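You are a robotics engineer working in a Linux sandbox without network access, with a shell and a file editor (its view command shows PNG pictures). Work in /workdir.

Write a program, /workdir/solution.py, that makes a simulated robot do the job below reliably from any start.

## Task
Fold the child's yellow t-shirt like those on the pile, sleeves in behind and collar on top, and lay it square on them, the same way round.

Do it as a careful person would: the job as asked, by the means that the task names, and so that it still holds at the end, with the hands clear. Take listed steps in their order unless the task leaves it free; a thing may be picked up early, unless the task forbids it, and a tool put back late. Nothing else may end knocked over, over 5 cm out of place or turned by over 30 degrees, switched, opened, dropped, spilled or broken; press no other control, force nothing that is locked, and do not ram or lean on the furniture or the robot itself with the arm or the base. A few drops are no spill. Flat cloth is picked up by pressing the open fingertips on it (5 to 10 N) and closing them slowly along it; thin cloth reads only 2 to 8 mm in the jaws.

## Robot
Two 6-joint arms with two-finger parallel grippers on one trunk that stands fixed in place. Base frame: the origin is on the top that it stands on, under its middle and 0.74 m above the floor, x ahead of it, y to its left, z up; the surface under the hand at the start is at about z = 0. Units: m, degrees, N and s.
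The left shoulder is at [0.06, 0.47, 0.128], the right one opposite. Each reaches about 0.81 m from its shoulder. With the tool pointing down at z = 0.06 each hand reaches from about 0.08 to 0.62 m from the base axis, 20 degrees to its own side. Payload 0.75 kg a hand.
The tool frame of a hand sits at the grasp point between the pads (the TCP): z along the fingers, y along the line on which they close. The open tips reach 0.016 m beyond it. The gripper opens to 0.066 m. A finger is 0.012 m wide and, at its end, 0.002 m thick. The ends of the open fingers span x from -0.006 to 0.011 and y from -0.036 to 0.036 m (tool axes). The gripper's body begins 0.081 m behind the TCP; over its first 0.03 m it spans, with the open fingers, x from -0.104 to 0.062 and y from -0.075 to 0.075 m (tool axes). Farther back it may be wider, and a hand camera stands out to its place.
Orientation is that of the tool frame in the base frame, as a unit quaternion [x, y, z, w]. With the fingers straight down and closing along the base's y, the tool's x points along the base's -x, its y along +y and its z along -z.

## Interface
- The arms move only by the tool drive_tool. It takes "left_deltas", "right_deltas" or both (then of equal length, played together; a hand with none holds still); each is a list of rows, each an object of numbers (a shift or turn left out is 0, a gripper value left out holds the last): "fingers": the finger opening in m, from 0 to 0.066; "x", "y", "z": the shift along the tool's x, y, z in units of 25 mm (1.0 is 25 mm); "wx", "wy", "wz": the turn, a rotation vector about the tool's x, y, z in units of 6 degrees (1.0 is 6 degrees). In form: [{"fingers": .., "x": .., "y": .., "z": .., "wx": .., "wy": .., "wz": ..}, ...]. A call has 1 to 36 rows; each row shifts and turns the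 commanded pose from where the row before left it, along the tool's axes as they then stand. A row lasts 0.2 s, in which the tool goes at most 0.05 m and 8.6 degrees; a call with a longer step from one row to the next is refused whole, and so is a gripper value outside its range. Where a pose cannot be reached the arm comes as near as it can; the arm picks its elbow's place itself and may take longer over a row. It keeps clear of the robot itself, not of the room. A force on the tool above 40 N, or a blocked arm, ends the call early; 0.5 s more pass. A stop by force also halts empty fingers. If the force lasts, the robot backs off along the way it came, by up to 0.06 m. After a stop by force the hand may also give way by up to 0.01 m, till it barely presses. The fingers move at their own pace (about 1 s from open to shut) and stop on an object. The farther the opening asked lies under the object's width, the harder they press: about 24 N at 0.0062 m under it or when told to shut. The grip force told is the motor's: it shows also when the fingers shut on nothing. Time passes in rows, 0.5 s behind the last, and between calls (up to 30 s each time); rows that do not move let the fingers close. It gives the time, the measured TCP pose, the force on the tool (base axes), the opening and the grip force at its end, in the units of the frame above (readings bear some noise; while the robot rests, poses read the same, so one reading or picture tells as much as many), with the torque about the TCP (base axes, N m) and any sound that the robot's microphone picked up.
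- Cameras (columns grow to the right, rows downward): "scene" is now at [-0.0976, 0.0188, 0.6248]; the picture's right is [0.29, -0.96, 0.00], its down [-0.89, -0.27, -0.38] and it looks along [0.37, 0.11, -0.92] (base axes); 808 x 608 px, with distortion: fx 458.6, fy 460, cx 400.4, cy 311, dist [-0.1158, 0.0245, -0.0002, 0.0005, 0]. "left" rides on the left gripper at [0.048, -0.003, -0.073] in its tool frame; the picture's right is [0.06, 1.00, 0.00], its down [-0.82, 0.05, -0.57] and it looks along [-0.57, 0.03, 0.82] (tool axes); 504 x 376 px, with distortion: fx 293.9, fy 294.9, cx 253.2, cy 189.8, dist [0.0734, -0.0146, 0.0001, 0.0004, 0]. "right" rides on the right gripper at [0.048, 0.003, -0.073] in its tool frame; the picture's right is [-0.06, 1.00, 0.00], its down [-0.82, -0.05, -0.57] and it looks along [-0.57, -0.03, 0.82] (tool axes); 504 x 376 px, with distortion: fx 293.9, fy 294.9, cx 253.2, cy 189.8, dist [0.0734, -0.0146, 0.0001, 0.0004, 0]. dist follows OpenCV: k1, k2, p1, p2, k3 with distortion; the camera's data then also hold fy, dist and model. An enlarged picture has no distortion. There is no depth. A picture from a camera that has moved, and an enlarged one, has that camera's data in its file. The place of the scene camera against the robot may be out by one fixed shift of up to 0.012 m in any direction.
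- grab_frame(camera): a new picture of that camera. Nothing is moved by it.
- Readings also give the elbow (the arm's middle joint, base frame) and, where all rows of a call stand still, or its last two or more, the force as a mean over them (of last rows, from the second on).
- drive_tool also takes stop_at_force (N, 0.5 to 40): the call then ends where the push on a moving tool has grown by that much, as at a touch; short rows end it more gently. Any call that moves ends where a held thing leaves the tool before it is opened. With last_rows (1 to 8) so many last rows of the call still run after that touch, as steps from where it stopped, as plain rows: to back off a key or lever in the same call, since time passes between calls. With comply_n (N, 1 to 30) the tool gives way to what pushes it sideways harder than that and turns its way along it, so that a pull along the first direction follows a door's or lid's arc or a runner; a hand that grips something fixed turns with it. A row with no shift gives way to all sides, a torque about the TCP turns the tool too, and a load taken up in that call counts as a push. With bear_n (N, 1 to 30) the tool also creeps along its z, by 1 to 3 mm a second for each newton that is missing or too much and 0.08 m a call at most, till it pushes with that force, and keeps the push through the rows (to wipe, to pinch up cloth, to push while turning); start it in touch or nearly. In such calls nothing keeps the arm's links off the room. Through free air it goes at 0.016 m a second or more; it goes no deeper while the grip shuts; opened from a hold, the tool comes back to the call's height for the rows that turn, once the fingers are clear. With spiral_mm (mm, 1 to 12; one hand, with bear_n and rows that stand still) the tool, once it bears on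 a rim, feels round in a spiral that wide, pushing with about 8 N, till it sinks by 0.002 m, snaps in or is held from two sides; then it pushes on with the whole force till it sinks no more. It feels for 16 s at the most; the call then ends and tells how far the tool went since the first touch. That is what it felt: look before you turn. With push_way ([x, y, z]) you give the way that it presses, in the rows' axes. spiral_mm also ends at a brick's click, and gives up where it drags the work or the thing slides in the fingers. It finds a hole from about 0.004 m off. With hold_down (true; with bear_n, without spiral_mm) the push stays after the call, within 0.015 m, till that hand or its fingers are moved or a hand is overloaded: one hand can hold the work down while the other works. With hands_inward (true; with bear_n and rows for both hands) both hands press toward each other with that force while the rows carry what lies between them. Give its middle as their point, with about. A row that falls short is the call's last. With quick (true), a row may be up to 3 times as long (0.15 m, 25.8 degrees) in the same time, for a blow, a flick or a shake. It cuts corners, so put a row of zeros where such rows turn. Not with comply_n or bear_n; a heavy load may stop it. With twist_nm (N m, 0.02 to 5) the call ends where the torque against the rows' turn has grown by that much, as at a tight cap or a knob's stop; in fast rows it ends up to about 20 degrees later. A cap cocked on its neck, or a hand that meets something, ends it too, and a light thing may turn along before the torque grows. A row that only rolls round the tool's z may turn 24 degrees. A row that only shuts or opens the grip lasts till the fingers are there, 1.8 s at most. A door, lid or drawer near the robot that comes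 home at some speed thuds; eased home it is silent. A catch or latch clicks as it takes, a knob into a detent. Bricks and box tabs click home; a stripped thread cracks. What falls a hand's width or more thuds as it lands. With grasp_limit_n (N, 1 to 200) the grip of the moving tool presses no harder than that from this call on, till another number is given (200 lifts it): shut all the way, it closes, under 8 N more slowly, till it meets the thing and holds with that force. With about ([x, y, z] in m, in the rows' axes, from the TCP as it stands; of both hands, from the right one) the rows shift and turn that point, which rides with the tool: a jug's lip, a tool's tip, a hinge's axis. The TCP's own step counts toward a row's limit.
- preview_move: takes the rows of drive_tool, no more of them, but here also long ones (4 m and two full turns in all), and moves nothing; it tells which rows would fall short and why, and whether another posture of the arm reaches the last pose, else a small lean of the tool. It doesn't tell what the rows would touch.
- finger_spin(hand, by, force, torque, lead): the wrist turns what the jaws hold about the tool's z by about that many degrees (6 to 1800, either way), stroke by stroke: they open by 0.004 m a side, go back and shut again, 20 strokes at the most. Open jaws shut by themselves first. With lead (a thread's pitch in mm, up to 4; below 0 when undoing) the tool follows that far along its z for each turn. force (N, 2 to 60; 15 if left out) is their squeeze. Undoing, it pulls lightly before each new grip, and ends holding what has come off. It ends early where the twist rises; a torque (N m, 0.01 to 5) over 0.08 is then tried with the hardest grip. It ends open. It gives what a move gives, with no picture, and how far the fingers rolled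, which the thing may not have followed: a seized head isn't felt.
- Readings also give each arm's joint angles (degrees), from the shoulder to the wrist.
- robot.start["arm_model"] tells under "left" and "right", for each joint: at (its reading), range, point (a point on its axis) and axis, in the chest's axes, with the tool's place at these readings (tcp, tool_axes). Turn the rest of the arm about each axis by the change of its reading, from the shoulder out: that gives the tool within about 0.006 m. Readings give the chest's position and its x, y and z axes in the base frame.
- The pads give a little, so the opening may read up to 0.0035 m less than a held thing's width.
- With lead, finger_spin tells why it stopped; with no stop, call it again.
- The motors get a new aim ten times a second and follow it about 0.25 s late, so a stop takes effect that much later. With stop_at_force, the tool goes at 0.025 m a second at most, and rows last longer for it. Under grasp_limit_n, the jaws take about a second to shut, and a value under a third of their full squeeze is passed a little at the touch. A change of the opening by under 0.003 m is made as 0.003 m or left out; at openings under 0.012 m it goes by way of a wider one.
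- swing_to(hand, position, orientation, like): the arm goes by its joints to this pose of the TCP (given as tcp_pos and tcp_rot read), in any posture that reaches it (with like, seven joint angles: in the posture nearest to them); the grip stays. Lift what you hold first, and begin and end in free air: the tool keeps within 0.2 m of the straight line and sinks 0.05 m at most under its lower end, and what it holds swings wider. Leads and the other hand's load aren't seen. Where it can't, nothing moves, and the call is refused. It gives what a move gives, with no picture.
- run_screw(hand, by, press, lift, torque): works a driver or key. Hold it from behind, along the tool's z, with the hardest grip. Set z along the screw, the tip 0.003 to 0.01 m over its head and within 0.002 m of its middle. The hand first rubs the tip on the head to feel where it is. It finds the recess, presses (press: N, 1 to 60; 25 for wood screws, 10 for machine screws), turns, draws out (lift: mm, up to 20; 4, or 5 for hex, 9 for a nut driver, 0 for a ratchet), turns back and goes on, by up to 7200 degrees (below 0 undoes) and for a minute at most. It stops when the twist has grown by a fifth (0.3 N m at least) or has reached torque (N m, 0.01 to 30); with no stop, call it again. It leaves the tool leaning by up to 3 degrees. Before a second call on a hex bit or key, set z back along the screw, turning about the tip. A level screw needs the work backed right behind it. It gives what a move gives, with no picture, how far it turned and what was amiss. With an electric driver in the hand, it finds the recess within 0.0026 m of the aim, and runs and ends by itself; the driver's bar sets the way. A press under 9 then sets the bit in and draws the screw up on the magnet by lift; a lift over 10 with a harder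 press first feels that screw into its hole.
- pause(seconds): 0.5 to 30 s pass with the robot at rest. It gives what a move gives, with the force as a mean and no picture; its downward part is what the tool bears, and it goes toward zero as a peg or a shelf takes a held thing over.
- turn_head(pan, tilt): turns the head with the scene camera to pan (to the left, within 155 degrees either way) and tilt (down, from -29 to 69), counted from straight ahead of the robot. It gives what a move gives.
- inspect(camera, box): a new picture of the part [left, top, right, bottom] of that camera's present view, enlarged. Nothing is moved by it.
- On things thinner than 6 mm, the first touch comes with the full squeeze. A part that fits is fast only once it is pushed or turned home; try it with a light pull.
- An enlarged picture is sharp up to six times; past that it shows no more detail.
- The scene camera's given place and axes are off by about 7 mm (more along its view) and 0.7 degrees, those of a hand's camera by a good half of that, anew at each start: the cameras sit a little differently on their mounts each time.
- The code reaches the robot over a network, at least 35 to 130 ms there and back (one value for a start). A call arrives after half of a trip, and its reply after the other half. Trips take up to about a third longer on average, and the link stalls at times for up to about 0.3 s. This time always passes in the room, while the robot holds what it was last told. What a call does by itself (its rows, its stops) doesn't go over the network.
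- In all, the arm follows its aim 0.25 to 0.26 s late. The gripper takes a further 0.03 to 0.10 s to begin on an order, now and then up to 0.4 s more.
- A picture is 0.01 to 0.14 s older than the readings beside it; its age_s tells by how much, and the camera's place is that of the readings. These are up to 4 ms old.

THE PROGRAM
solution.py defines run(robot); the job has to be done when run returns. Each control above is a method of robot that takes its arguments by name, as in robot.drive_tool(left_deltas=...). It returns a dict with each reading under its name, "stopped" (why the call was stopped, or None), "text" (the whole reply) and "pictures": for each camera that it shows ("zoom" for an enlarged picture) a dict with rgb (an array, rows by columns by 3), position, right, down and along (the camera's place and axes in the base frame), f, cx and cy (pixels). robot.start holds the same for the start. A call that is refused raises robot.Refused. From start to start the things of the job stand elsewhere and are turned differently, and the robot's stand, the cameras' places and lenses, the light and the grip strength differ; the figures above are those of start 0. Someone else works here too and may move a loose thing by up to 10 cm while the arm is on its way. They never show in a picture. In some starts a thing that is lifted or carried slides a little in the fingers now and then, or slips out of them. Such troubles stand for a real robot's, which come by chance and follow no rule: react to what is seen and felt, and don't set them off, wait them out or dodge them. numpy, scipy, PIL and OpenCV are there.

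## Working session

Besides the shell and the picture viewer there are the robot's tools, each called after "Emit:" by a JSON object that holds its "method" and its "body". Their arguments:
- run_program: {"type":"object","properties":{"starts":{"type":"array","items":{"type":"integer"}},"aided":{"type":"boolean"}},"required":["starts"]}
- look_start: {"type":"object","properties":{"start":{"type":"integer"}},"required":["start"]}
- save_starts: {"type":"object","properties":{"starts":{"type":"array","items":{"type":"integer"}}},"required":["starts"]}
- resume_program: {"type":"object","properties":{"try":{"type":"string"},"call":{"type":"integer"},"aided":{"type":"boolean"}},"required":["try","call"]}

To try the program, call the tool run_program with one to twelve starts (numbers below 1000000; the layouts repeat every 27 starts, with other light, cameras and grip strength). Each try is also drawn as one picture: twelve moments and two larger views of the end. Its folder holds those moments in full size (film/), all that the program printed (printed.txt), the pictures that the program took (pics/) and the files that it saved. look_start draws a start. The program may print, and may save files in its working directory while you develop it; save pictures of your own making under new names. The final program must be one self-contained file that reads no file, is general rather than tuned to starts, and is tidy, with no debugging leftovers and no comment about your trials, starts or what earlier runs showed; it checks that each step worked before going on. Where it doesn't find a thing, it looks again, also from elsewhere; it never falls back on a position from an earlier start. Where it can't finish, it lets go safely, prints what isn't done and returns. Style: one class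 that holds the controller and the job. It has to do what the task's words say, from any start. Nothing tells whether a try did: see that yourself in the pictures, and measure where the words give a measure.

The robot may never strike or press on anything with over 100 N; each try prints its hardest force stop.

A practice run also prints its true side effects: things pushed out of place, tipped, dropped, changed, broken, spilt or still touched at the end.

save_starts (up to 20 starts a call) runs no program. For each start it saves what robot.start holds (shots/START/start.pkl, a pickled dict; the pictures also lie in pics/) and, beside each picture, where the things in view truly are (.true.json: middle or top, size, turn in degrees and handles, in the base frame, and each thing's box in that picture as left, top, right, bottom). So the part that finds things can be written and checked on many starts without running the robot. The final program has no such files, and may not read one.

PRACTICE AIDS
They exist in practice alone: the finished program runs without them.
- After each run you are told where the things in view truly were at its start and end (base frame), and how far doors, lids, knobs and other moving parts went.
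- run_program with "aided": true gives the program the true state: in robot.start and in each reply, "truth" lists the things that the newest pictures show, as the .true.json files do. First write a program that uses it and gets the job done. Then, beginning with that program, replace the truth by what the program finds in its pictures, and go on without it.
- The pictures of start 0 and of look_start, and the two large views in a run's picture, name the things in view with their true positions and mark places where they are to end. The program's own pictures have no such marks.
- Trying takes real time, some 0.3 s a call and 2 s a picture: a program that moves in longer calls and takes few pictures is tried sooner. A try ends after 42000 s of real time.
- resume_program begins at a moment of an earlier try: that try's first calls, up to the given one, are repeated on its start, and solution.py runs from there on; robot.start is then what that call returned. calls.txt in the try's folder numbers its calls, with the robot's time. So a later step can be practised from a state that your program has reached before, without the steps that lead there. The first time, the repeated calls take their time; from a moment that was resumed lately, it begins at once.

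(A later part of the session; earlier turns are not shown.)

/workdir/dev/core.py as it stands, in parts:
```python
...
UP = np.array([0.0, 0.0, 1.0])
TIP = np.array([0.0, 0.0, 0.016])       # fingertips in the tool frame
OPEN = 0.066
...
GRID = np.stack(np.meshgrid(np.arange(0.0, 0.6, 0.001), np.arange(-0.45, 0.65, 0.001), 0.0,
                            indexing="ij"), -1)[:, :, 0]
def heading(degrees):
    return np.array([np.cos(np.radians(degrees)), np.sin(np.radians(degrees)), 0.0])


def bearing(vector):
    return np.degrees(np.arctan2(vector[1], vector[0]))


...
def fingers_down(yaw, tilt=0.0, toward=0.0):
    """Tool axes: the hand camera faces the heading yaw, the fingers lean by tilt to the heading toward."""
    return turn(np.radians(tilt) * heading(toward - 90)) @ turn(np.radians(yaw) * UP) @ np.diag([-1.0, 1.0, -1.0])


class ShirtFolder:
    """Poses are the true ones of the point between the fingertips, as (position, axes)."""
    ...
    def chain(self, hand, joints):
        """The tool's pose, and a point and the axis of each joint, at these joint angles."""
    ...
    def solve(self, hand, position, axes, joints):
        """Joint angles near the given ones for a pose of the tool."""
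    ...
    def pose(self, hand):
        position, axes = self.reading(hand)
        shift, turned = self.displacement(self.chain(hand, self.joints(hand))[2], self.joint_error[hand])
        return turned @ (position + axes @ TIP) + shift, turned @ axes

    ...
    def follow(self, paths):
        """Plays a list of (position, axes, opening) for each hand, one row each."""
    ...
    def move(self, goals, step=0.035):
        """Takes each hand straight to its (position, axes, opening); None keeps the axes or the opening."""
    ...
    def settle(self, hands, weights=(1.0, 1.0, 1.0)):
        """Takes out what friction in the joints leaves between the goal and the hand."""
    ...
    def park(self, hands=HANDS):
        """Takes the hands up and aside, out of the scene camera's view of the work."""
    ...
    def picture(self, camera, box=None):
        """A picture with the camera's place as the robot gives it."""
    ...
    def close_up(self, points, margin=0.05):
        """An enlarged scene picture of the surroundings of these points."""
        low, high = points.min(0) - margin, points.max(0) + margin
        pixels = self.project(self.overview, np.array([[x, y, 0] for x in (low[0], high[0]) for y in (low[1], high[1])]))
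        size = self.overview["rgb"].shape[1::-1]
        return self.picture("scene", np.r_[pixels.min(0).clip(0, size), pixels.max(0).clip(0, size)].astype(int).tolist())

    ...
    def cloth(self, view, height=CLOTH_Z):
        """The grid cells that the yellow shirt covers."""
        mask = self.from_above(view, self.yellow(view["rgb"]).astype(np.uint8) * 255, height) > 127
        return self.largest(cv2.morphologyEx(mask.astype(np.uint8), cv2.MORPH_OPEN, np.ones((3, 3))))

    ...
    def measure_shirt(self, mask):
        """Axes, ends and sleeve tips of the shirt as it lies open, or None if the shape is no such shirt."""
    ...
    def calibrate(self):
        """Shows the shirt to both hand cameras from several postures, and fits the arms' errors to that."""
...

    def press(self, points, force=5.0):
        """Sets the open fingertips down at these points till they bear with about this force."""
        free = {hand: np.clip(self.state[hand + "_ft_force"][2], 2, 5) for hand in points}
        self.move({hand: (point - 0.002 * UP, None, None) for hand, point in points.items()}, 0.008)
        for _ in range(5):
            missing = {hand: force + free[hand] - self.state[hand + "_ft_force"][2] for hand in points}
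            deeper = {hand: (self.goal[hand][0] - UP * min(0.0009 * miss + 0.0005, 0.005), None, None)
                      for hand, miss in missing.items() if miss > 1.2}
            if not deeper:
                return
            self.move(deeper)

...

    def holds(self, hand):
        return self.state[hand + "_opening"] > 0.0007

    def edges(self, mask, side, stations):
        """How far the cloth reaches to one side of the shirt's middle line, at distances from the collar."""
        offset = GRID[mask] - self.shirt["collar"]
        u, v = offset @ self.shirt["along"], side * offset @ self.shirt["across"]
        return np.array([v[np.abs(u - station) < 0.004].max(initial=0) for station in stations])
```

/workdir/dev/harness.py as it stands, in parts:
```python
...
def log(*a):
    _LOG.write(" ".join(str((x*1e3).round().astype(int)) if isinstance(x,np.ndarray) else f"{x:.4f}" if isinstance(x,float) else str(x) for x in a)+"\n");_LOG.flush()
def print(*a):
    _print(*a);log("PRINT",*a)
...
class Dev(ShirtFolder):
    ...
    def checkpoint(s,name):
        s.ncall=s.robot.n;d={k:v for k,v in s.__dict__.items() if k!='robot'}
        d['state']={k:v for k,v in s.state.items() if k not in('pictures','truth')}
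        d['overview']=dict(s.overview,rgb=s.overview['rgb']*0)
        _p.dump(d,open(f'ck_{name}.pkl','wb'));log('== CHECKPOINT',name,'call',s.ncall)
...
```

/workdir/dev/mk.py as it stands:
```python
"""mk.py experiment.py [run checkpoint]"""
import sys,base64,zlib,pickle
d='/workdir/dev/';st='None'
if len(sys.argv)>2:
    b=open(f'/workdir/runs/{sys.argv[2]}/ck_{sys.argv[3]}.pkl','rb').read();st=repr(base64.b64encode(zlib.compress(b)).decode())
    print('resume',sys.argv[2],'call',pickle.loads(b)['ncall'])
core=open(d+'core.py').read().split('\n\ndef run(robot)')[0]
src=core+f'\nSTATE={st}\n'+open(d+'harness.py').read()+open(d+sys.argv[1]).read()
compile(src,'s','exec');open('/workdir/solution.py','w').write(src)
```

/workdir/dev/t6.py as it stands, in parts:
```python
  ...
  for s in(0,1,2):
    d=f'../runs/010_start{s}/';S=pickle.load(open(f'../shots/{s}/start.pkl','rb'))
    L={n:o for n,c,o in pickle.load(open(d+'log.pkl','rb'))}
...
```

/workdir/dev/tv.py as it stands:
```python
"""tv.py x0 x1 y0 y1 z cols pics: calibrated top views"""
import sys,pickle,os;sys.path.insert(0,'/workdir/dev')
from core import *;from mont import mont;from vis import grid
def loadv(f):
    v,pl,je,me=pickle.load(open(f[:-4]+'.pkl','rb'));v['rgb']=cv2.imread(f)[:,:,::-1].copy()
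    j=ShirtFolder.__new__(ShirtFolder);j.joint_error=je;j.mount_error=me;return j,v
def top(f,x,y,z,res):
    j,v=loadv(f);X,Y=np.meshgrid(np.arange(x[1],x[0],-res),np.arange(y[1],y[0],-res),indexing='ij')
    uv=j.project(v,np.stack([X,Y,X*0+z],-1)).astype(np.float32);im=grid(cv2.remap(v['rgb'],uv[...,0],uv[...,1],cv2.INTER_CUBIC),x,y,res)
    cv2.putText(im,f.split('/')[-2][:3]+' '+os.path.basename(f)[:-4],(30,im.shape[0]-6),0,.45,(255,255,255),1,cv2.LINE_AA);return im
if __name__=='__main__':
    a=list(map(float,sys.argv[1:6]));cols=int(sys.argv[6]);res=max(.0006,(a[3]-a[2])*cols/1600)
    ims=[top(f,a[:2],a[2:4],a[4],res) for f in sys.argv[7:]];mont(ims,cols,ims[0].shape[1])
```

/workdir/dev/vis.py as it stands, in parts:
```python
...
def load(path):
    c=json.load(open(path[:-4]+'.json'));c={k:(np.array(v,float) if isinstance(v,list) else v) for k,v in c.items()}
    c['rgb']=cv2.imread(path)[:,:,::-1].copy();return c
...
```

View /workdir/m.png

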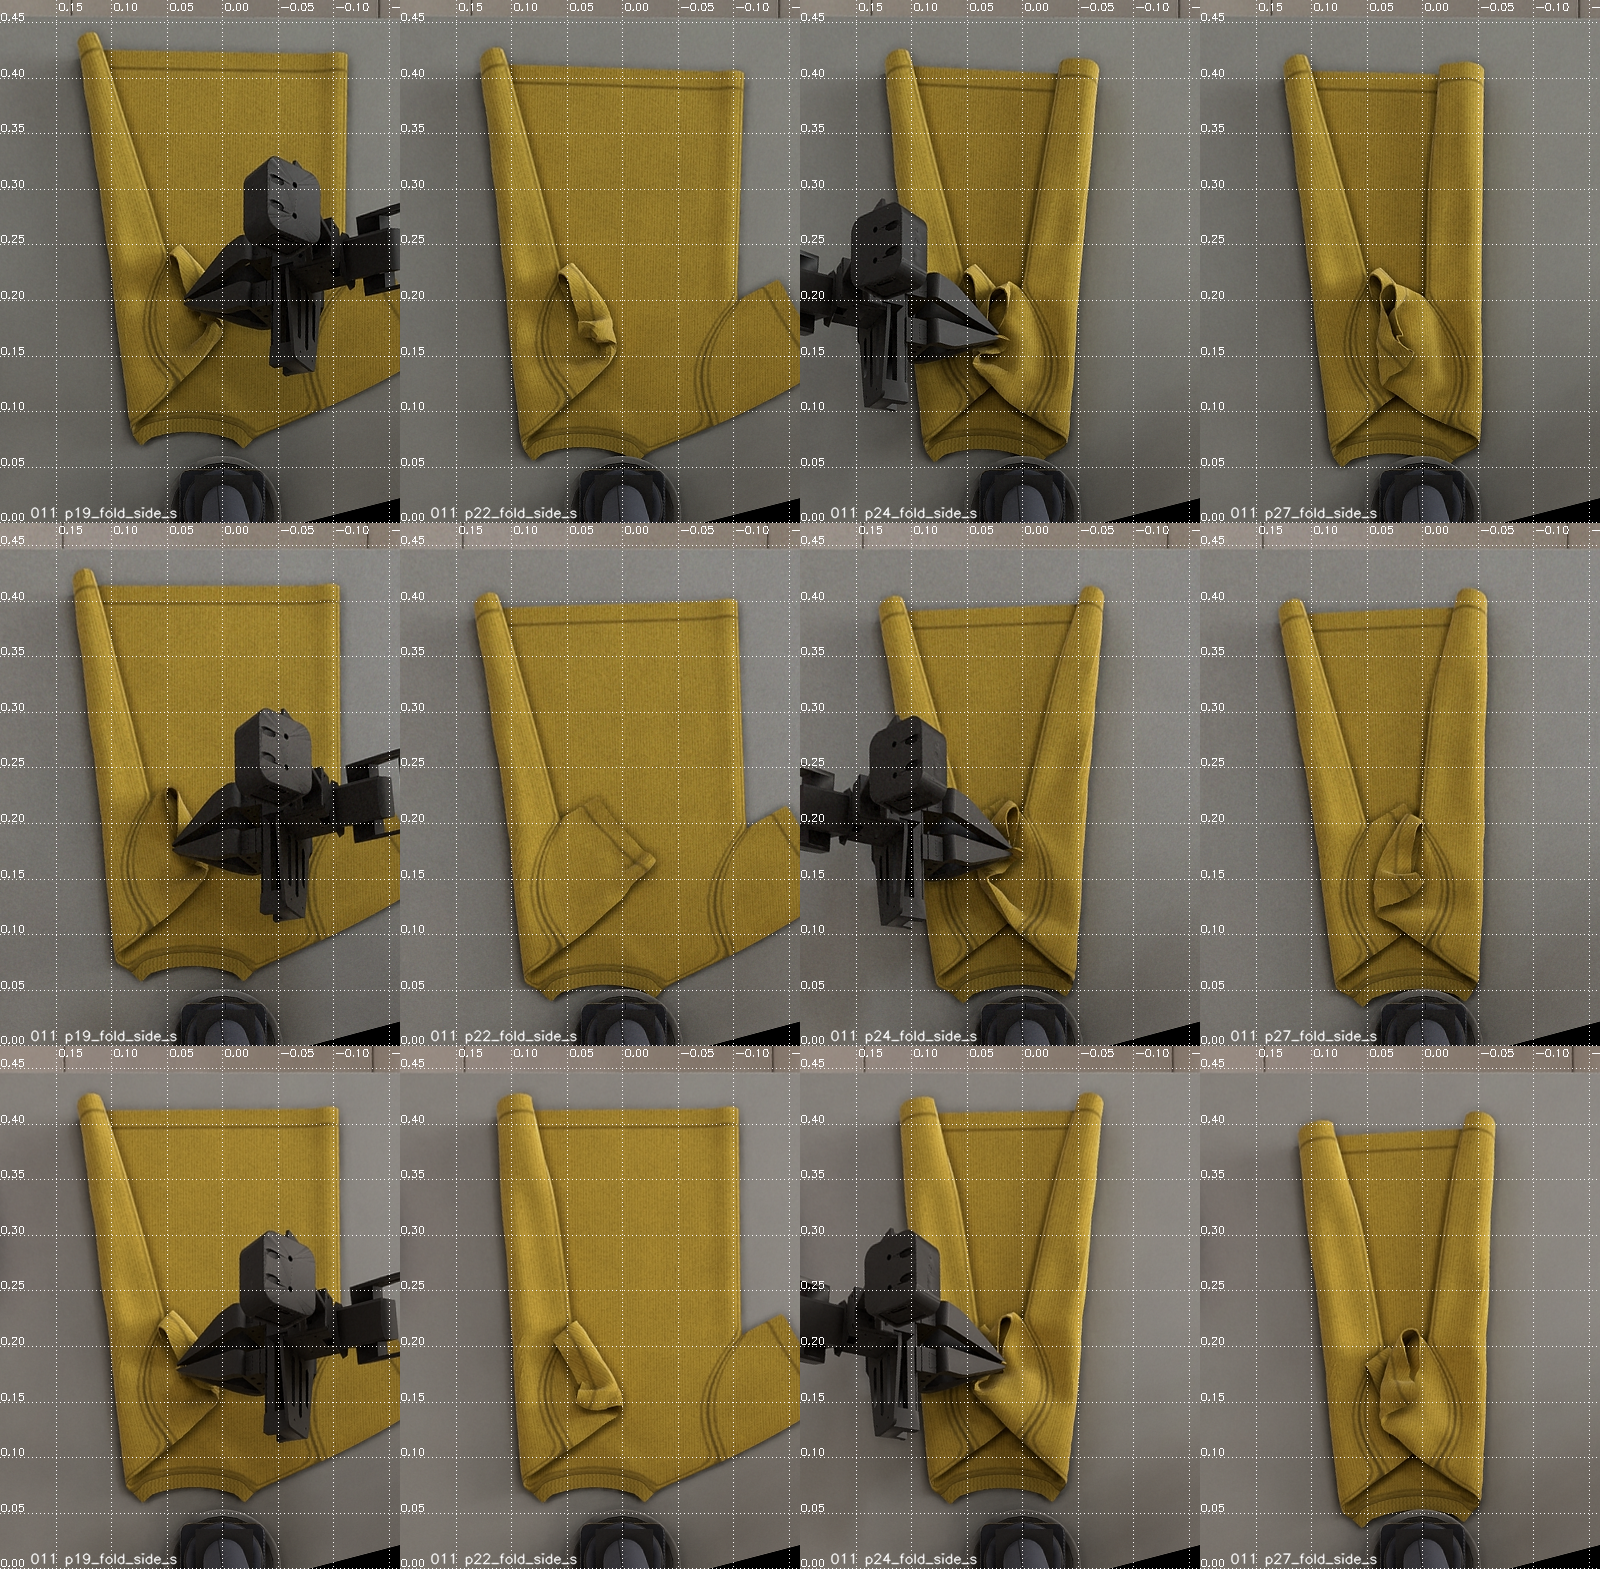

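```bash
cd /workdir/dev; python3 - <<'E'
import pickle,numpy as np
ids={s:pickle.load(open(f'../shots/{s}/start.pkl','rb'))['left_tcp_pos'] for s in range(14)}
open('harness.py','a').write(f"""
IDS={ {k:list(map(float,v)) for k,v in ids.items()} }
def which(robot): return min(IDS,key=lambda k:np.linalg.norm(np.array(IDS[k])-robot.start['left_tcp_pos']))
""")
s=open('core.py').read()
a=s.index('    def press(self');b=s.index('    def holds(self')
s=s[:a]+'''    def press(self, hands, force=5.0):
        """Lowers the fingertips from just over the table till they bear on it with about this force."""
        for _ in range(5):
            missing = {hand: force + 3 - self.state[hand + "_ft_force"][2] for hand in hands}
            deeper = {hand: (self.goal[hand][0] - UP * min(0.0015 * miss, 0.007), None, None)
                      for hand, miss in missing.items() if miss > 1.2}
            if not deeper:
                return
            self.move(deeper)

    def shut(self, hands, steps=3):
        """Closes the fingers slowly; tells whether all of the hands hold cloth."""
        self.follow({hand: [(*self.goal[hand], opening) for opening in
                            [*np.linspace(self.state[hand + "_opening"], 0.014, steps)[1:], 0.0]] for hand in hands})
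        return all(map(self.holds, hands))

'''+s[b:]
open('core.py','w').write(s)
E
cat > f2.py <<'E'
class X(Dev):
    def snap(s): return s.close_up(np.array([[.06,-.16,0],[.44,.2,0]]),.03)
    def fold_side(s,side,dx,bulge,H,zend,rel,steps,w=.036,want=.076):
        sh=s.shirt;hand='right' if side>0 else 'left';out=side*sh['across'];yaw=bearing(out);way=heading(yaw+15*side)
        tip=sh['tips'][side];R=fingers_down(yaw,40,yaw)
        s.move({hand:(tip-.008*way+.1*UP,R,w)},.04)
        s.move({hand:(tip-.008*way+.05*UP,R,None)},.025)
        C=GRID[s.cloth(s.picture(hand))];C=C[np.linalg.norm(C-tip,axis=1)<.04];seen=C[np.argmax(C@way)];log('tip',tip,seen)
        b=seen-.008*way;s.trim[hand]=(s.goal[hand][0]-s.pose(hand)[0])*[1,1,0]
        s.move({hand:(b+.025*UP,R,None)},.015)
        s.move({hand:(b-.002*UP,R,None)},.01)
        s.press([hand])
        log('held',s.shut([hand],steps))
        s.trim[hand][:]=0;travel=.2+.8*(zend-.02)
        T=np.linspace(0,1,15)[1:];T=(T+(1-np.cos(np.pi*T))/2)/2
        s.follow({hand:[(b-out*travel*t+sh['along']*(dx*t+bulge*np.sin(np.pi*t))+UP*(.008+(H-zend/2)*np.sin(np.pi*t)+(zend-.008)*t),fingers_down(yaw,40+20*t,yaw),0) for t in T]})
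        st=np.arange(.04,.35,.04);ut=(tip-sh['collar'])@sh['along']
        for i in range(2):
            m=s.cloth(s.snap(),.008);e=s.edges(m,side,st);log('edge',e,'other',s.edges(m,-side,st[-2:]))
            k,a=np.polyfit(st-ut,e,1);log('line',a,k);a+=k*.05
            if i==1 or a-want<.004: break
            s.move({hand:(s.goal[hand][0]-out*np.clip(1.7*(a-want),-.01,.04),None,None)},.01)
        p,R=s.goal[hand]
        if rel=='slide':
            s.move({hand:(p,R,.008)})
            s.move({hand:(p-.04*out+.005*UP,R,None)},.008)
            s.move({hand:(p-.06*out+.07*UP,R,.04)},.025)
        elif rel=='wide':
            s.move({hand:(p-.02*out,R,OPEN)},.004)
            s.move({hand:(p-.06*out+.07*UP,R,None)},.025)
        elif rel=='mid':
            s.move({hand:(p-.025*out,R,.025)},.005)
            s.move({hand:(p-.06*out+.07*UP,R,None)},.025)
        s.park([hand])
        m=s.cloth(s.snap(),.008);log('FINAL edge',s.edges(m,side,st),'other',s.edges(m,-side,st))
V={0:(.003,.015,.1,.035,'slide',3),1:(.003,0,.1,.035,'wide',1),2:(-.005,.03,.12,.05,'mid',3),3:(0,.015,.12,.02,'slide',1),4:(-.005,.015,.1,.05,'slide',3,.028),5:(0,0,.12,.035,'mid',3,.028)}
def run(robot):
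    s=X(robot);v=V[which(robot)];log(v)
    s.state=s.robot.turn_head(pan=15,tilt=56);s.park();s.overview=s.picture('scene')
    log('misfit',s.calibrate())
    s.shirt=s.measure_shirt(s.cloth(s.close_up(GRID[s.cloth(s.overview)])))
    s.checkpoint('cal')
    s.fold_side(1,*v);s.checkpoint('one')
    s.fold_side(-1,*v);s.checkpoint('two')
E
python3 mk.py f2.py
```

```text
(no output)
```

Emit:
{"method": "run_program", "body": {"starts": [0,1,2,3,4,5], "aided": true}}

```text
start 0: the program ran to its end; ended at 101 s after 66 calls; force stops 0; side effects: none; picture: runs/012_start0/film.png
truly, at the start (base frame, m): yellow t-shirt middle [0.241, 0.02, 0.002], its own corners (two of the hem, then the upper outer ends) [[0.424, 0.155, 0.002], [0.423, -0.114, 0.005], [0.154, -0.189, 0.003], [0.154, 0.229, 0.003]], the middle of its top edge [0.081, 0.02, 0.002], 100% lying open; folded pink t-shirt middle [0.295, 0.366, 0.03], turned 113.0 degrees; folded teal t-shirt middle [0.295, 0.369, 0.01], turned 110.0 degrees
truly, at the end (base frame, m): yellow t-shirt middle [0.239, 0.012, 0.008], its own corners (two of the hem, then the upper outer ends) [[0.412, 0.07, 0.007], [0.411, -0.033, 0.006], [0.161, 0.08, 0.028], [0.17, -0.012, 0.011]], the middle of its top edge [0.078, 0.017, 0.002], 46% lying open; folded pink t-shirt middle [0.295, 0.366, 0.03], turned 113.0 degrees; folded teal t-shirt middle [0.295, 0.369, 0.01], turned 110.0 degrees

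start 1: the program ran to its end; ended at 85 s after 62 calls; force stops 0; side effects: none; picture: runs/012_start1/film.png
truly, at the start (base frame, m): yellow t-shirt middle [0.241, 0.02, 0.002], its own corners (two of the hem, then the upper outer ends) [[0.424, 0.155, 0.002], [0.423, -0.114, 0.005], [0.154, -0.189, 0.003], [0.154, 0.229, 0.003]], the middle of its top edge [0.081, 0.02, 0.002], 100% lying open; folded pink t-shirt middle [0.255, 0.354, 0.03], turned 64.0 degrees; folded teal t-shirt middle [0.262, 0.362, 0.01], turned 62.0 degrees
truly, at the end (base frame, m): yellow t-shirt middle [0.238, 0.021, 0.008], its own corners (two of the hem, then the upper outer ends) [[0.419, 0.074, 0.007], [0.421, -0.007, 0.009], [0.148, 0.032, 0.031], [0.174, -0.024, 0.019]], the middle of its top edge [0.078, 0.013, 0.002], 50% lying open; folded pink t-shirt middle [0.255, 0.354, 0.03], turned 64.0 degrees; folded teal t-shirt middle [0.262, 0.362, 0.01], turned 62.0 degrees

start 2: the program ran to its end; ended at 94 s after 63 calls; force stops 0; side effects: none; picture: runs/012_start2/film.png
truly, at the start (base frame, m): yellow t-shirt middle [0.241, 0.02, 0.002], its own corners (two of the hem, then the upper outer ends) [[0.423, 0.155, 0.002], [0.424, -0.114, 0.005], [0.154, -0.189, 0.003], [0.153, 0.229, 0.003]], the middle of its top edge [0.081, 0.02, 0.002], 100% lying open; folded pink t-shirt middle [0.312, 0.305, 0.03], turned 93.0 degrees; folded teal t-shirt middle [0.313, 0.313, 0.01], turned 91.0 degrees
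truly, at the end (base frame, m): yellow t-shirt middle [0.237, 0.014, 0.009], its own corners (two of the hem, then the upper outer ends) [[0.416, 0.008, 0.008], [0.407, -0.015, 0.006], [0.149, 0.028, 0.027], [0.138, 0.003, 0.01]], the middle of its top edge [0.08, 0.017, 0.002], 43% lying open; folded pink t-shirt middle [0.312, 0.305, 0.03], turned 93.0 degrees; folded teal t-shirt middle [0.313, 0.313, 0.01], turned 91.0 degrees

start 3: the program ran to its end; ended at 94 s after 67 calls; force stops 0; side effects: none; picture: runs/012_start3/film.png
truly, at the start (base frame, m): yellow t-shirt middle [0.241, 0.02, 0.002], its own corners (two of the hem, then the upper outer ends) [[0.424, 0.155, 0.002], [0.423, -0.114, 0.005], [0.154, -0.189, 0.003], [0.154, 0.229, 0.003]], the middle of its top edge [0.081, 0.02, 0.002], 100% lying open; folded pink t-shirt middle [0.28, 0.391, 0.03], turned 115.0 degrees; folded teal t-shirt middle [0.279, 0.394, 0.01], turned 112.0 degrees
truly, at the end (base frame, m): yellow t-shirt middle [0.237, 0.019, 0.008], its own corners (two of the hem, then the upper outer ends) [[0.414, 0.088, 0.007], [0.418, -0.045, 0.006], [0.173, 0.06, 0.033], [0.153, 0.004, 0.015]], the middle of its top edge [0.078, 0.003, 0.002], 52% lying open; folded pink t-shirt middle [0.28, 0.391, 0.03], turned 115.0 degrees; folded teal t-shirt middle [0.279, 0.394, 0.01], turned 112.0 degrees

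start 4: the program ran to its end; ended at 98 s after 67 calls; force stops 0; side effects: none; picture: runs/012_start4/film.png
truly, at the start (base frame, m): yellow t-shirt middle [0.241, 0.02, 0.002], its own corners (two of the hem, then the upper outer ends) [[0.423, 0.155, 0.002], [0.424, -0.114, 0.005], [0.154, -0.189, 0.003], [0.153, 0.229, 0.003]], the middle of its top edge [0.081, 0.02, 0.002], 100% lying open; folded pink t-shirt middle [0.275, 0.416, 0.03], turned 65.0 degrees; folded teal t-shirt middle [0.282, 0.425, 0.01], turned 62.0 degrees
truly, at the end (base frame, m): yellow t-shirt middle [0.238, 0.02, 0.009], its own corners (two of the hem, then the upper outer ends) [[0.415, 0.056, 0.007], [0.404, -0.014, 0.006], [0.143, 0.034, 0.035], [0.16, -0.005, 0.013]], the middle of its top edge [0.079, 0.018, 0.002], 43% lying open; folded pink t-shirt middle [0.275, 0.416, 0.03], turned 65.0 degrees; folded teal t-shirt middle [0.282, 0.425, 0.01], turned 62.0 degrees

start 5: the program ran to its end; ended at 92 s after 62 calls; force stops 0; side effects: none; picture: runs/012_start5/film.png
truly, at the start (base frame, m): yellow t-shirt middle [0.241, 0.02, 0.002], its own corners (two of the hem, then the upper outer ends) [[0.424, 0.155, 0.002], [0.423, -0.114, 0.005], [0.154, -0.189, 0.003], [0.154, 0.229, 0.003]], the middle of its top edge [0.081, 0.02, 0.002], 100% lying open; folded pink t-shirt middle [0.247, 0.363, 0.03], turned 126.0 degrees; folded teal t-shirt middle [0.246, 0.374, 0.01], turned 123.0 degrees
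truly, at the end (base frame, m): yellow t-shirt middle [0.236, 0.019, 0.009], its own corners (two of the hem, then the upper outer ends) [[0.424, 0.059, 0.007], [0.369, -0.108, 0.01], [0.142, 0.058, 0.033], [0.158, -0.002, 0.017]], the middle of its top edge [0.079, 0.021, 0.002], 52% lying open; folded pink t-shirt middle [0.247, 0.363, 0.03], turned 126.0 degrees; folded teal t-shirt middle [0.246, 0.374, 0.01], turned 123.0 degrees
```

```bash
cd /workdir; for s in 0 1 2 3 4 5; do grep -E "^\(|FINAL|line|shut|misfit|>>" runs/012_start$s/log.txt | cut -c1-130; done; python3 dev/tv.py 0.04 .45 -.14 .16 .005 6 $(for s in 0 1 2 3 4 5; do ls runs/012_start$s/$(grep -B1 FINAL runs/012_start$s/log.txt | grep pic | head -1 | awk '{print $2}').png; done; for s in 0 1 2 3 4 5; do ls runs/012_start$s/p*_s.png | tail -1; done)
```

```text
(0.003, 0.015, 0.1, 0.035, 'slide', 3)
misfit 0.0008
#44 shut r t63 r234 [174 232   6] e [ 6  4 14] F [0.8, 3.2, 6.4] op 4.6 
line 0.0672 0.0335
FINAL edge [57 56 57 58 59 60 62 63] other [137 205 191 168 128 128 129 129]
#59 shut l t90 r571 [ 162 -183    4] e [ 4 -5 11] F [1.0, 1.7, 7.1] op 5.0 
line 0.0643 0.0126
   >> the left upper arm leant on something, up to 20 N
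FINAL edge [68 65 65 67 68 70 71 71] other [45 48 60 52 56 58 60 60]
(0.003, 0, 0.1, 0.035, 'wide', 1)
misfit 0.0007
#43 shut r t55 r110 [156 232  10] e [ 0  2 12] F [-1.3, -6.3, 7.0] op 2.6 
line 0.0727 0.0522
FINAL edge [70 72 74 77 79 81 84 86] other [135 203 196 171 128 127 127 127]
#56 shut l t75 r297 [ 162 -184    6] e [ 4 -4 10] F [-0.9, 6.7, 6.3] op 3.2 
line 0.0625 0.0226
FINAL edge [64 62 62 65 65 68 68 70] other [58 62 64 69 71 74 78 80]
(-0.005, 0.03, 0.12, 0.05, 'mid', 3)
misfit 0.0007
#44 shut r t62 r218 [166 232   7] e [ 7  3 14] F [1.7, 4.6, 7.1] op 4.6 
line 0.0585 -0.0111
FINAL edge [60 59 59 58 57 57 57 57] other [135 205 191 168 129 129 129 129]
#57 shut l t86 r509 [ 160 -185    7] e [ 8 -5 12] F [0.8, -0.9, 6.5] op 4.4 
line 0.0567 -0.0249
   >> the left upper arm leant on something, up to 31 N
   >> hardest press of base, trunk or arm so far: 31 N
   >> stops so far: 1
   >> stopped in row 4 (left hand): the arm was blocked (upper arm on something outside); the commanded pose is now the measured o
FINAL edge [63 61 61 62 62 63 62 62] other [50 51 51 52 52 52 53 53]
(0, 0.015, 0.12, 0.02, 'slide', 1)
misfit 0.0007
#44 shut r t60 r115 [174 230   7] e [11  3 12] F [1.7, 5.5, 7.3] op 3.2 
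line 0.0767 0.0290
FINAL edge [37 41 46 54 63 70 77 84] other [144 211 213 186 139 137 134 132]
#58 shut l t81 r375 [ 181 -199    3] e [ 7 -2 11] F [-0.4, 4.3, 7.3] op 2.9 
line 0.0882 -0.0168
line 0.0715 0.0294
FINAL edge [71 71 70 70 75 76 78 80] other [57 61 63 67 73 77 80 84]
(-0.005, 0.015, 0.1, 0.05, 'slide', 3, 0.028)
misfit 0.0006
#45 shut r t62 r234 [164 234   7] e [ 5  4 13] F [0.7, 1.9, 7.3] op 3.7 
line 0.0653 0.0113
FINAL edge [65 65 65 66 67 67 68 68] other [134 203 191 168 127 127 128 128]
#60 shut l t88 r553 [ 164 -179    4] e [ 5 -2 10] F [0.0, -1.5, 6.8] op 3.4 
line 0.0539 -0.0146
   >> the left upper arm leant on something, up to 33 N
   >> hardest press of base, trunk or arm so far: 33 N
   >> stops so far: 1
   >> stopped in row 4 (left hand): the arm was blocked (upper arm on something outside); the commanded pose is now the measured o
FINAL edge [59 56 55 57 59 59 57 56] other [55 57 58 61 62 63 65 66]
(0, 0, 0.12, 0.035, 'mid', 3, 0.028)
misfit 0.0006
#43 shut r t62 r229 [170 234   6] e [6 5 8] F [1.6, 3.5, 9.9] op 3.8 
line 0.0700 0.0419
FINAL edge [68 69 71 73 76 77 78 81] other [137 205 187 164 126 127 128 129]
#56 shut l t82 r434 [ 159 -182    5] e [ 5 -3 10] F [-0.2, 6.1, 6.7] op 2.3 
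line 0.0587 0.1331
   >> the left upper arm leant on something, up to 20 N
FINAL edge [ 61  61  60  59  64  88 116  82] other [59 62 65 68 70 72 73 75]
```

View /workdir/m.png

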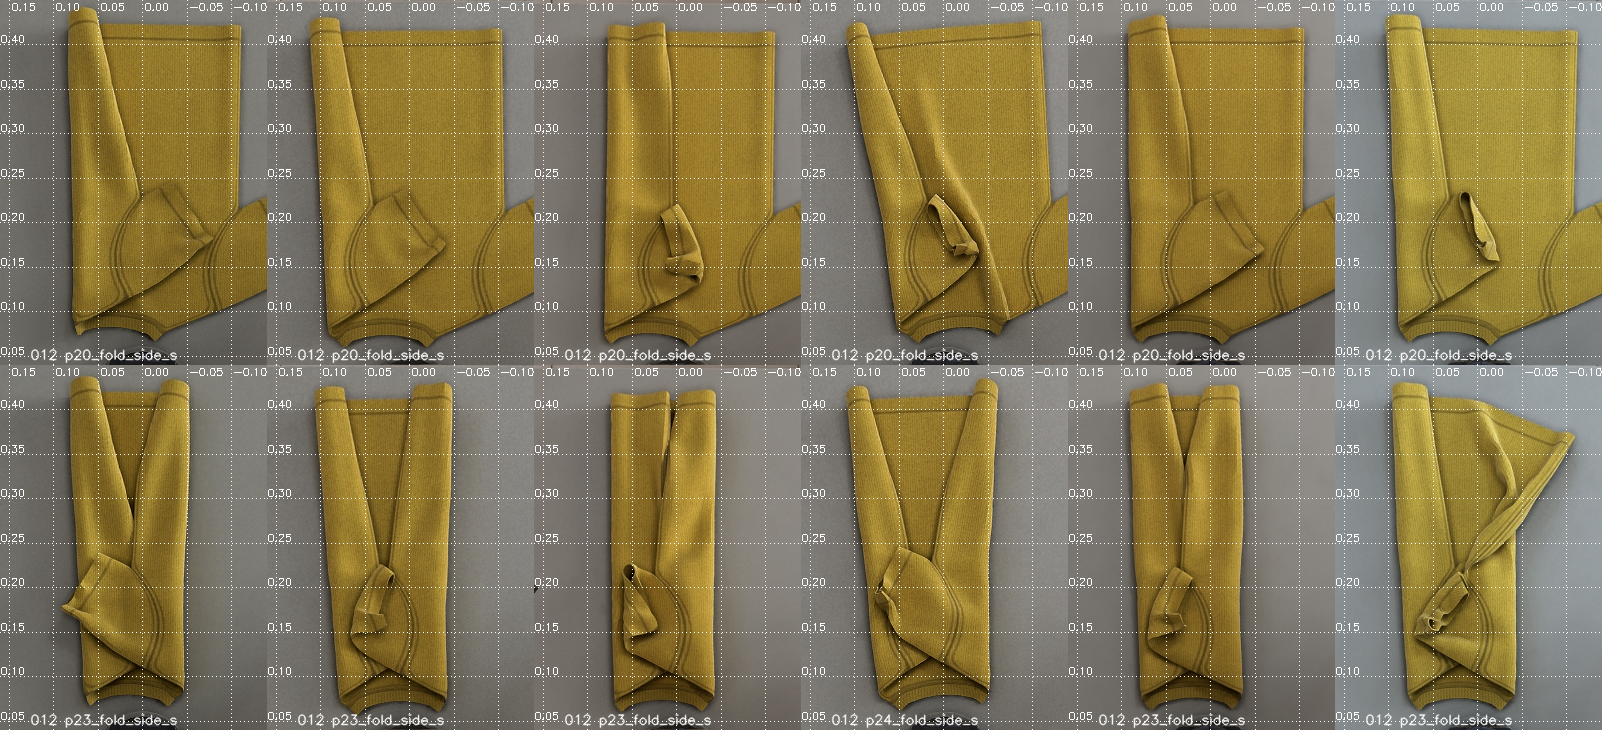

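```bash
cd /workdir/dev; grep -B3 -A5 "leant" ../runs/012_start2/log.txt | cut -c1-220;  grep -B3 -A2 "leant" ../runs/012_start0/log.txt | cut -c1-220; cat > t7.py <<'E'
from t6 import *
S=pickle.load(open('../shots/0/start.pkl','rb'));j=ShirtFolder(types.SimpleNamespace(start=S))
def ik(h,p,R):
    q=np.radians(S[h+'_joint angles'])
    for _ in range(8): q=j.solve(h,np.array(p)-R@TIP,R,q)
    P,A,hg=j.chain(h,q);return np.degrees(q).round(),(hg[3,0]*1e3).round(),round(np.linalg.norm(P+A@TIP-p),3)
if __name__=='__main__':
  for y,z in((.02,.035),(.06,.04),(.08,.105),(.1,.12)): print(y,z,ik('left',[.16,y,z],fingers_down(-90,60,-90)))
  for p in([.16,.23,0],[.16,.23,.1],[.33,.3,.24],[.24,.42,.24],[.15,.4,.06],[.15,.3,.06]): print(p,ik('left',p,fingers_down(0)))
E
python3 t7.py
cat > f3.py <<'E'
class X(Dev):
    def snap(s): return s.close_up(np.array([[.06,-.16,0],[.44,.2,0]]),.03)
    def measure(s,side,name):
        st=np.arange(.04,.35,.04);m=s.cloth(s.snap(),.008);log(name,s.edges(m,side,st),'other',s.edges(m,-side,st))
    def near(s,side,part,w,inside,ang):
        sh=s.shirt;hand='left' if side>0 else 'right';out=side*sh['across'];yaw=bearing(out);y0=bearing(sh['along'])
        tip=sh['tips'][side];R=fingers_down(y0-side*ang);n=heading(yaw-side*ang)
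        s.move({hand:(tip-.02*out+.02*sh['along']+.06*UP,R,w)},.04)
        C=GRID[s.cloth(s.picture(hand))];C=C[((C-tip)@out>-.06)&(np.linalg.norm(C-tip,axis=1)<.11)]
        A=C[np.argmax(C@heading(yaw+15*side))];B=C[np.argmax(C@heading(yaw-75*side))];log('tip',tip,A,B)
        b=A+(B-A)*part-n*(w/2+inside)+(0 if part else .004)*sh['along']
        s.trim[hand]=(s.goal[hand][0]-s.pose(hand)[0])*[1,1,0]
        s.move({hand:(b+.02*UP,R,None)},.015);s.settle([hand],(1,1,0))
        s.move({hand:(b-.002*UP,R,None)},.01)
        s.press([hand],6);s.picture(hand)
        held=s.shut([hand],1);log('held',held);s.picture(hand)
        if held:
            s.trim[hand][:]=0;v=(b-sh['collar'])@out;travel=v+(v-.012-.152-.021);zend=.03;H=.1
            T=np.linspace(0,1,15)[1:];T=(T+(1-np.cos(np.pi*T))/2)/2
            s.follow({hand:[(b-out*travel*t+sh['along']*(-.003*t+.02*np.sin(np.pi*t))+UP*(.008+(H-zend/2)*np.sin(np.pi*t)+(zend-.008)*t),fingers_down(y0+side*ang*(2*t-1),15*t,yaw),0) for t in T]})
            s.measure(side,'edge')
        p,R=s.goal[hand]
        s.move({hand:(p-.012*out,R,.035)},.005)
        s.move({hand:(p-.02*out+.07*UP,fingers_down(y0),None)},.025)
        s.park([hand]);s.measure(side,'FINAL')
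    def far(s,side,rel,dx=-.002,bulge=.02,H=.1,zend=.035,w=.03):
        sh=s.shirt;hand='right' if side>0 else 'left';out=side*sh['across'];yaw=bearing(out);way=heading(yaw+15*side)
        tip=sh['tips'][side];R=fingers_down(yaw,40,yaw)
        s.move({hand:(tip-.008*way+.1*UP,R,w)},.04)
        s.move({hand:(tip-.008*way+.05*UP,R,None)},.025)
        C=GRID[s.cloth(s.picture(hand))];C=C[np.linalg.norm(C-tip,axis=1)<.04];seen=C[np.argmax(C@way)];log('tip',tip,seen)
        b=seen-.008*way;s.trim[hand]=(s.goal[hand][0]-s.pose(hand)[0])*[1,1,0]
        s.move({hand:(b+.025*UP,R,None)},.015)
        s.move({hand:(b-.002*UP,R,None)},.01)
        s.press([hand])
        log('held',s.shut([hand],1))
        s.trim[hand][:]=0;travel=.195
        T=np.linspace(0,1,15)[1:];T=(T+(1-np.cos(np.pi*T))/2)/2
        s.follow({hand:[(b-out*travel*t+sh['along']*(dx*t+bulge*np.sin(np.pi*t))+UP*(.008+(H-zend/2)*np.sin(np.pi*t)+(zend-.008)*t),fingers_down(yaw,40+20*t,yaw),0) for t in T]})
        s.measure(side,'edge')
        p,R=s.goal[hand];R2=fingers_down(yaw,35,yaw)
        if rel=='slide':
            s.move({hand:(p,R,.013)})
            s.move({hand:(p-.05*out,fingers_down(yaw,45,yaw),None)},.008)
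        else:
            s.move({hand:(p,R,OPEN)})
            s.move({hand:(p+.04*UP,R2,None)},.02)
            s.move({hand:(p+.03*UP+.04*out,R2,.02)},.02)
            s.move({hand:(p-.012*UP+.03*out,R2,None)},.02)
            s.move({hand:(p-.012*UP-.06*out,R2,None)},.015)
        s.move({hand:(s.goal[hand][0]+.07*UP,fingers_down(yaw,20,yaw),None)},.025)
        s.park([hand]);s.measure(side,'FINAL')
V={0:(0,.03,-.003,0),1:(0,.028,.007,0),2:(.5,.032,-.004,30),3:(.5,.028,.005,30),4:(.25,.032,-.004,30),5:(.25,.028,.005,30),6:('slide',),7:('rake',)}
def run(robot):
    s=X(robot);v=V[which(robot)];log(v)
    s.state=s.robot.turn_head(pan=15,tilt=56);s.park();s.overview=s.picture('scene')
    log('misfit',s.calibrate())
    s.shirt=s.measure_shirt(s.cloth(s.close_up(GRID[s.cloth(s.overview)])))
    s.checkpoint('cal');f=s.far if len(v)==1 else s.near
    f(1,*v);s.checkpoint('one')
    f(-1,*v);s.checkpoint('two')
E
python3 mk.py f3.py
```

```text
line 0.0567 -0.0249
#60 fold_side l t91 r628 [149  67  46] e [ 1 -3 -4] F [1.4, -6.2, -3.7] op 25.4 
#61 fold_side l t92 r630 [148 102 119] e [ 0 -2 -1] F [1.3, -5.2, -1.5] op 25.4 
   >> the left upper arm leant on something, up to 31 N
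   >> hardest press of base, trunk or arm so far: 31 N
   >> stops so far: 1
   >> stopped in row 4 (left hand): the arm was blocked (upper arm on something outside); the commanded pose is now the measured one
#62 park l t94 r631 [174 133 134] e [0 0 0] F [3.2, -4.0, 1.7] op 65.3 stopped in row 4 (left hand): the arm was blocked (upper arm on something outside); the commanded pose is now the measured one
   pic p23_fold_side_s
#62 fold_side l t94 r668 [164  31  37] e [ 2 -2  2] F [0.1, -0.9, 2.7] op 7.4 
#63 fold_side l t96 r691 [165  72  37] e [ 2 -2 -3] F [1.8, -6.8, -5.6] op 7.3 
#64 fold_side l t97 r705 [163  91 103] e [-1 -2 -2] F [1.8, -6.3, -2.6] op 40.3 
   >> the left upper arm leant on something, up to 20 N
   pic p23_fold_side_s
FINAL edge [68 65 65 67 68 70 71 71] other [45 48 60 52 56 58 60 60]
0.02 0.035 (array([  69.,   14.,    0.,  136., -394.,  -33., -341.]), array([107., 346., 403.]), np.float64(0.0))
0.06 0.04 (array([  426.,  -581.,     0.,   239.,  1101.,  -257., -1808.]), array([ 122.,  331., -137.]), np.float64(0.0))
0.08 0.105 (array([ 64.,  -7.,   0., 144., -59., -26.,  42.]), array([ 70., 450., 433.]), np.float64(0.0))
0.1 0.12 (array([ 61., -13.,   0., 146., -69., -26.,  52.]), array([ 55., 479., 434.]), np.float64(0.0))
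[0.16, 0.23, 0] (array([ 67.,  -2.,   0., 137.,   0.,  45.,  67.]), array([ 79., 424., 430.]), np.float64(0.0))
[0.16, 0.23, 0.1] (array([ 67., -14.,   0., 127.,   0.,  67.,  67.]), array([ 54., 485., 433.]), np.float64(0.0))
[0.33, 0.3, 0.24] (array([32., -7.,  0., 93.,  0., 94., 32.]), array([ 77., 459., 433.]), np.float64(0.0))
[0.24, 0.42, 0.24] (array([ 16., -32.,   0., 114.,   0.,  98.,  15.]), array([-46., 499., 413.]), np.float64(0.0))
[0.15, 0.4, 0.06] (array([ 38., -44.,   0., 155.,   0.,  69.,  38.]), array([-70., 571., 385.]), np.float64(0.0))
[0.15, 0.3, 0.06] (array([ 62., -24.,   0., 144.,   0.,  60.,  62.]), array([ 29., 529., 426.]), np.float64(0.0))
```

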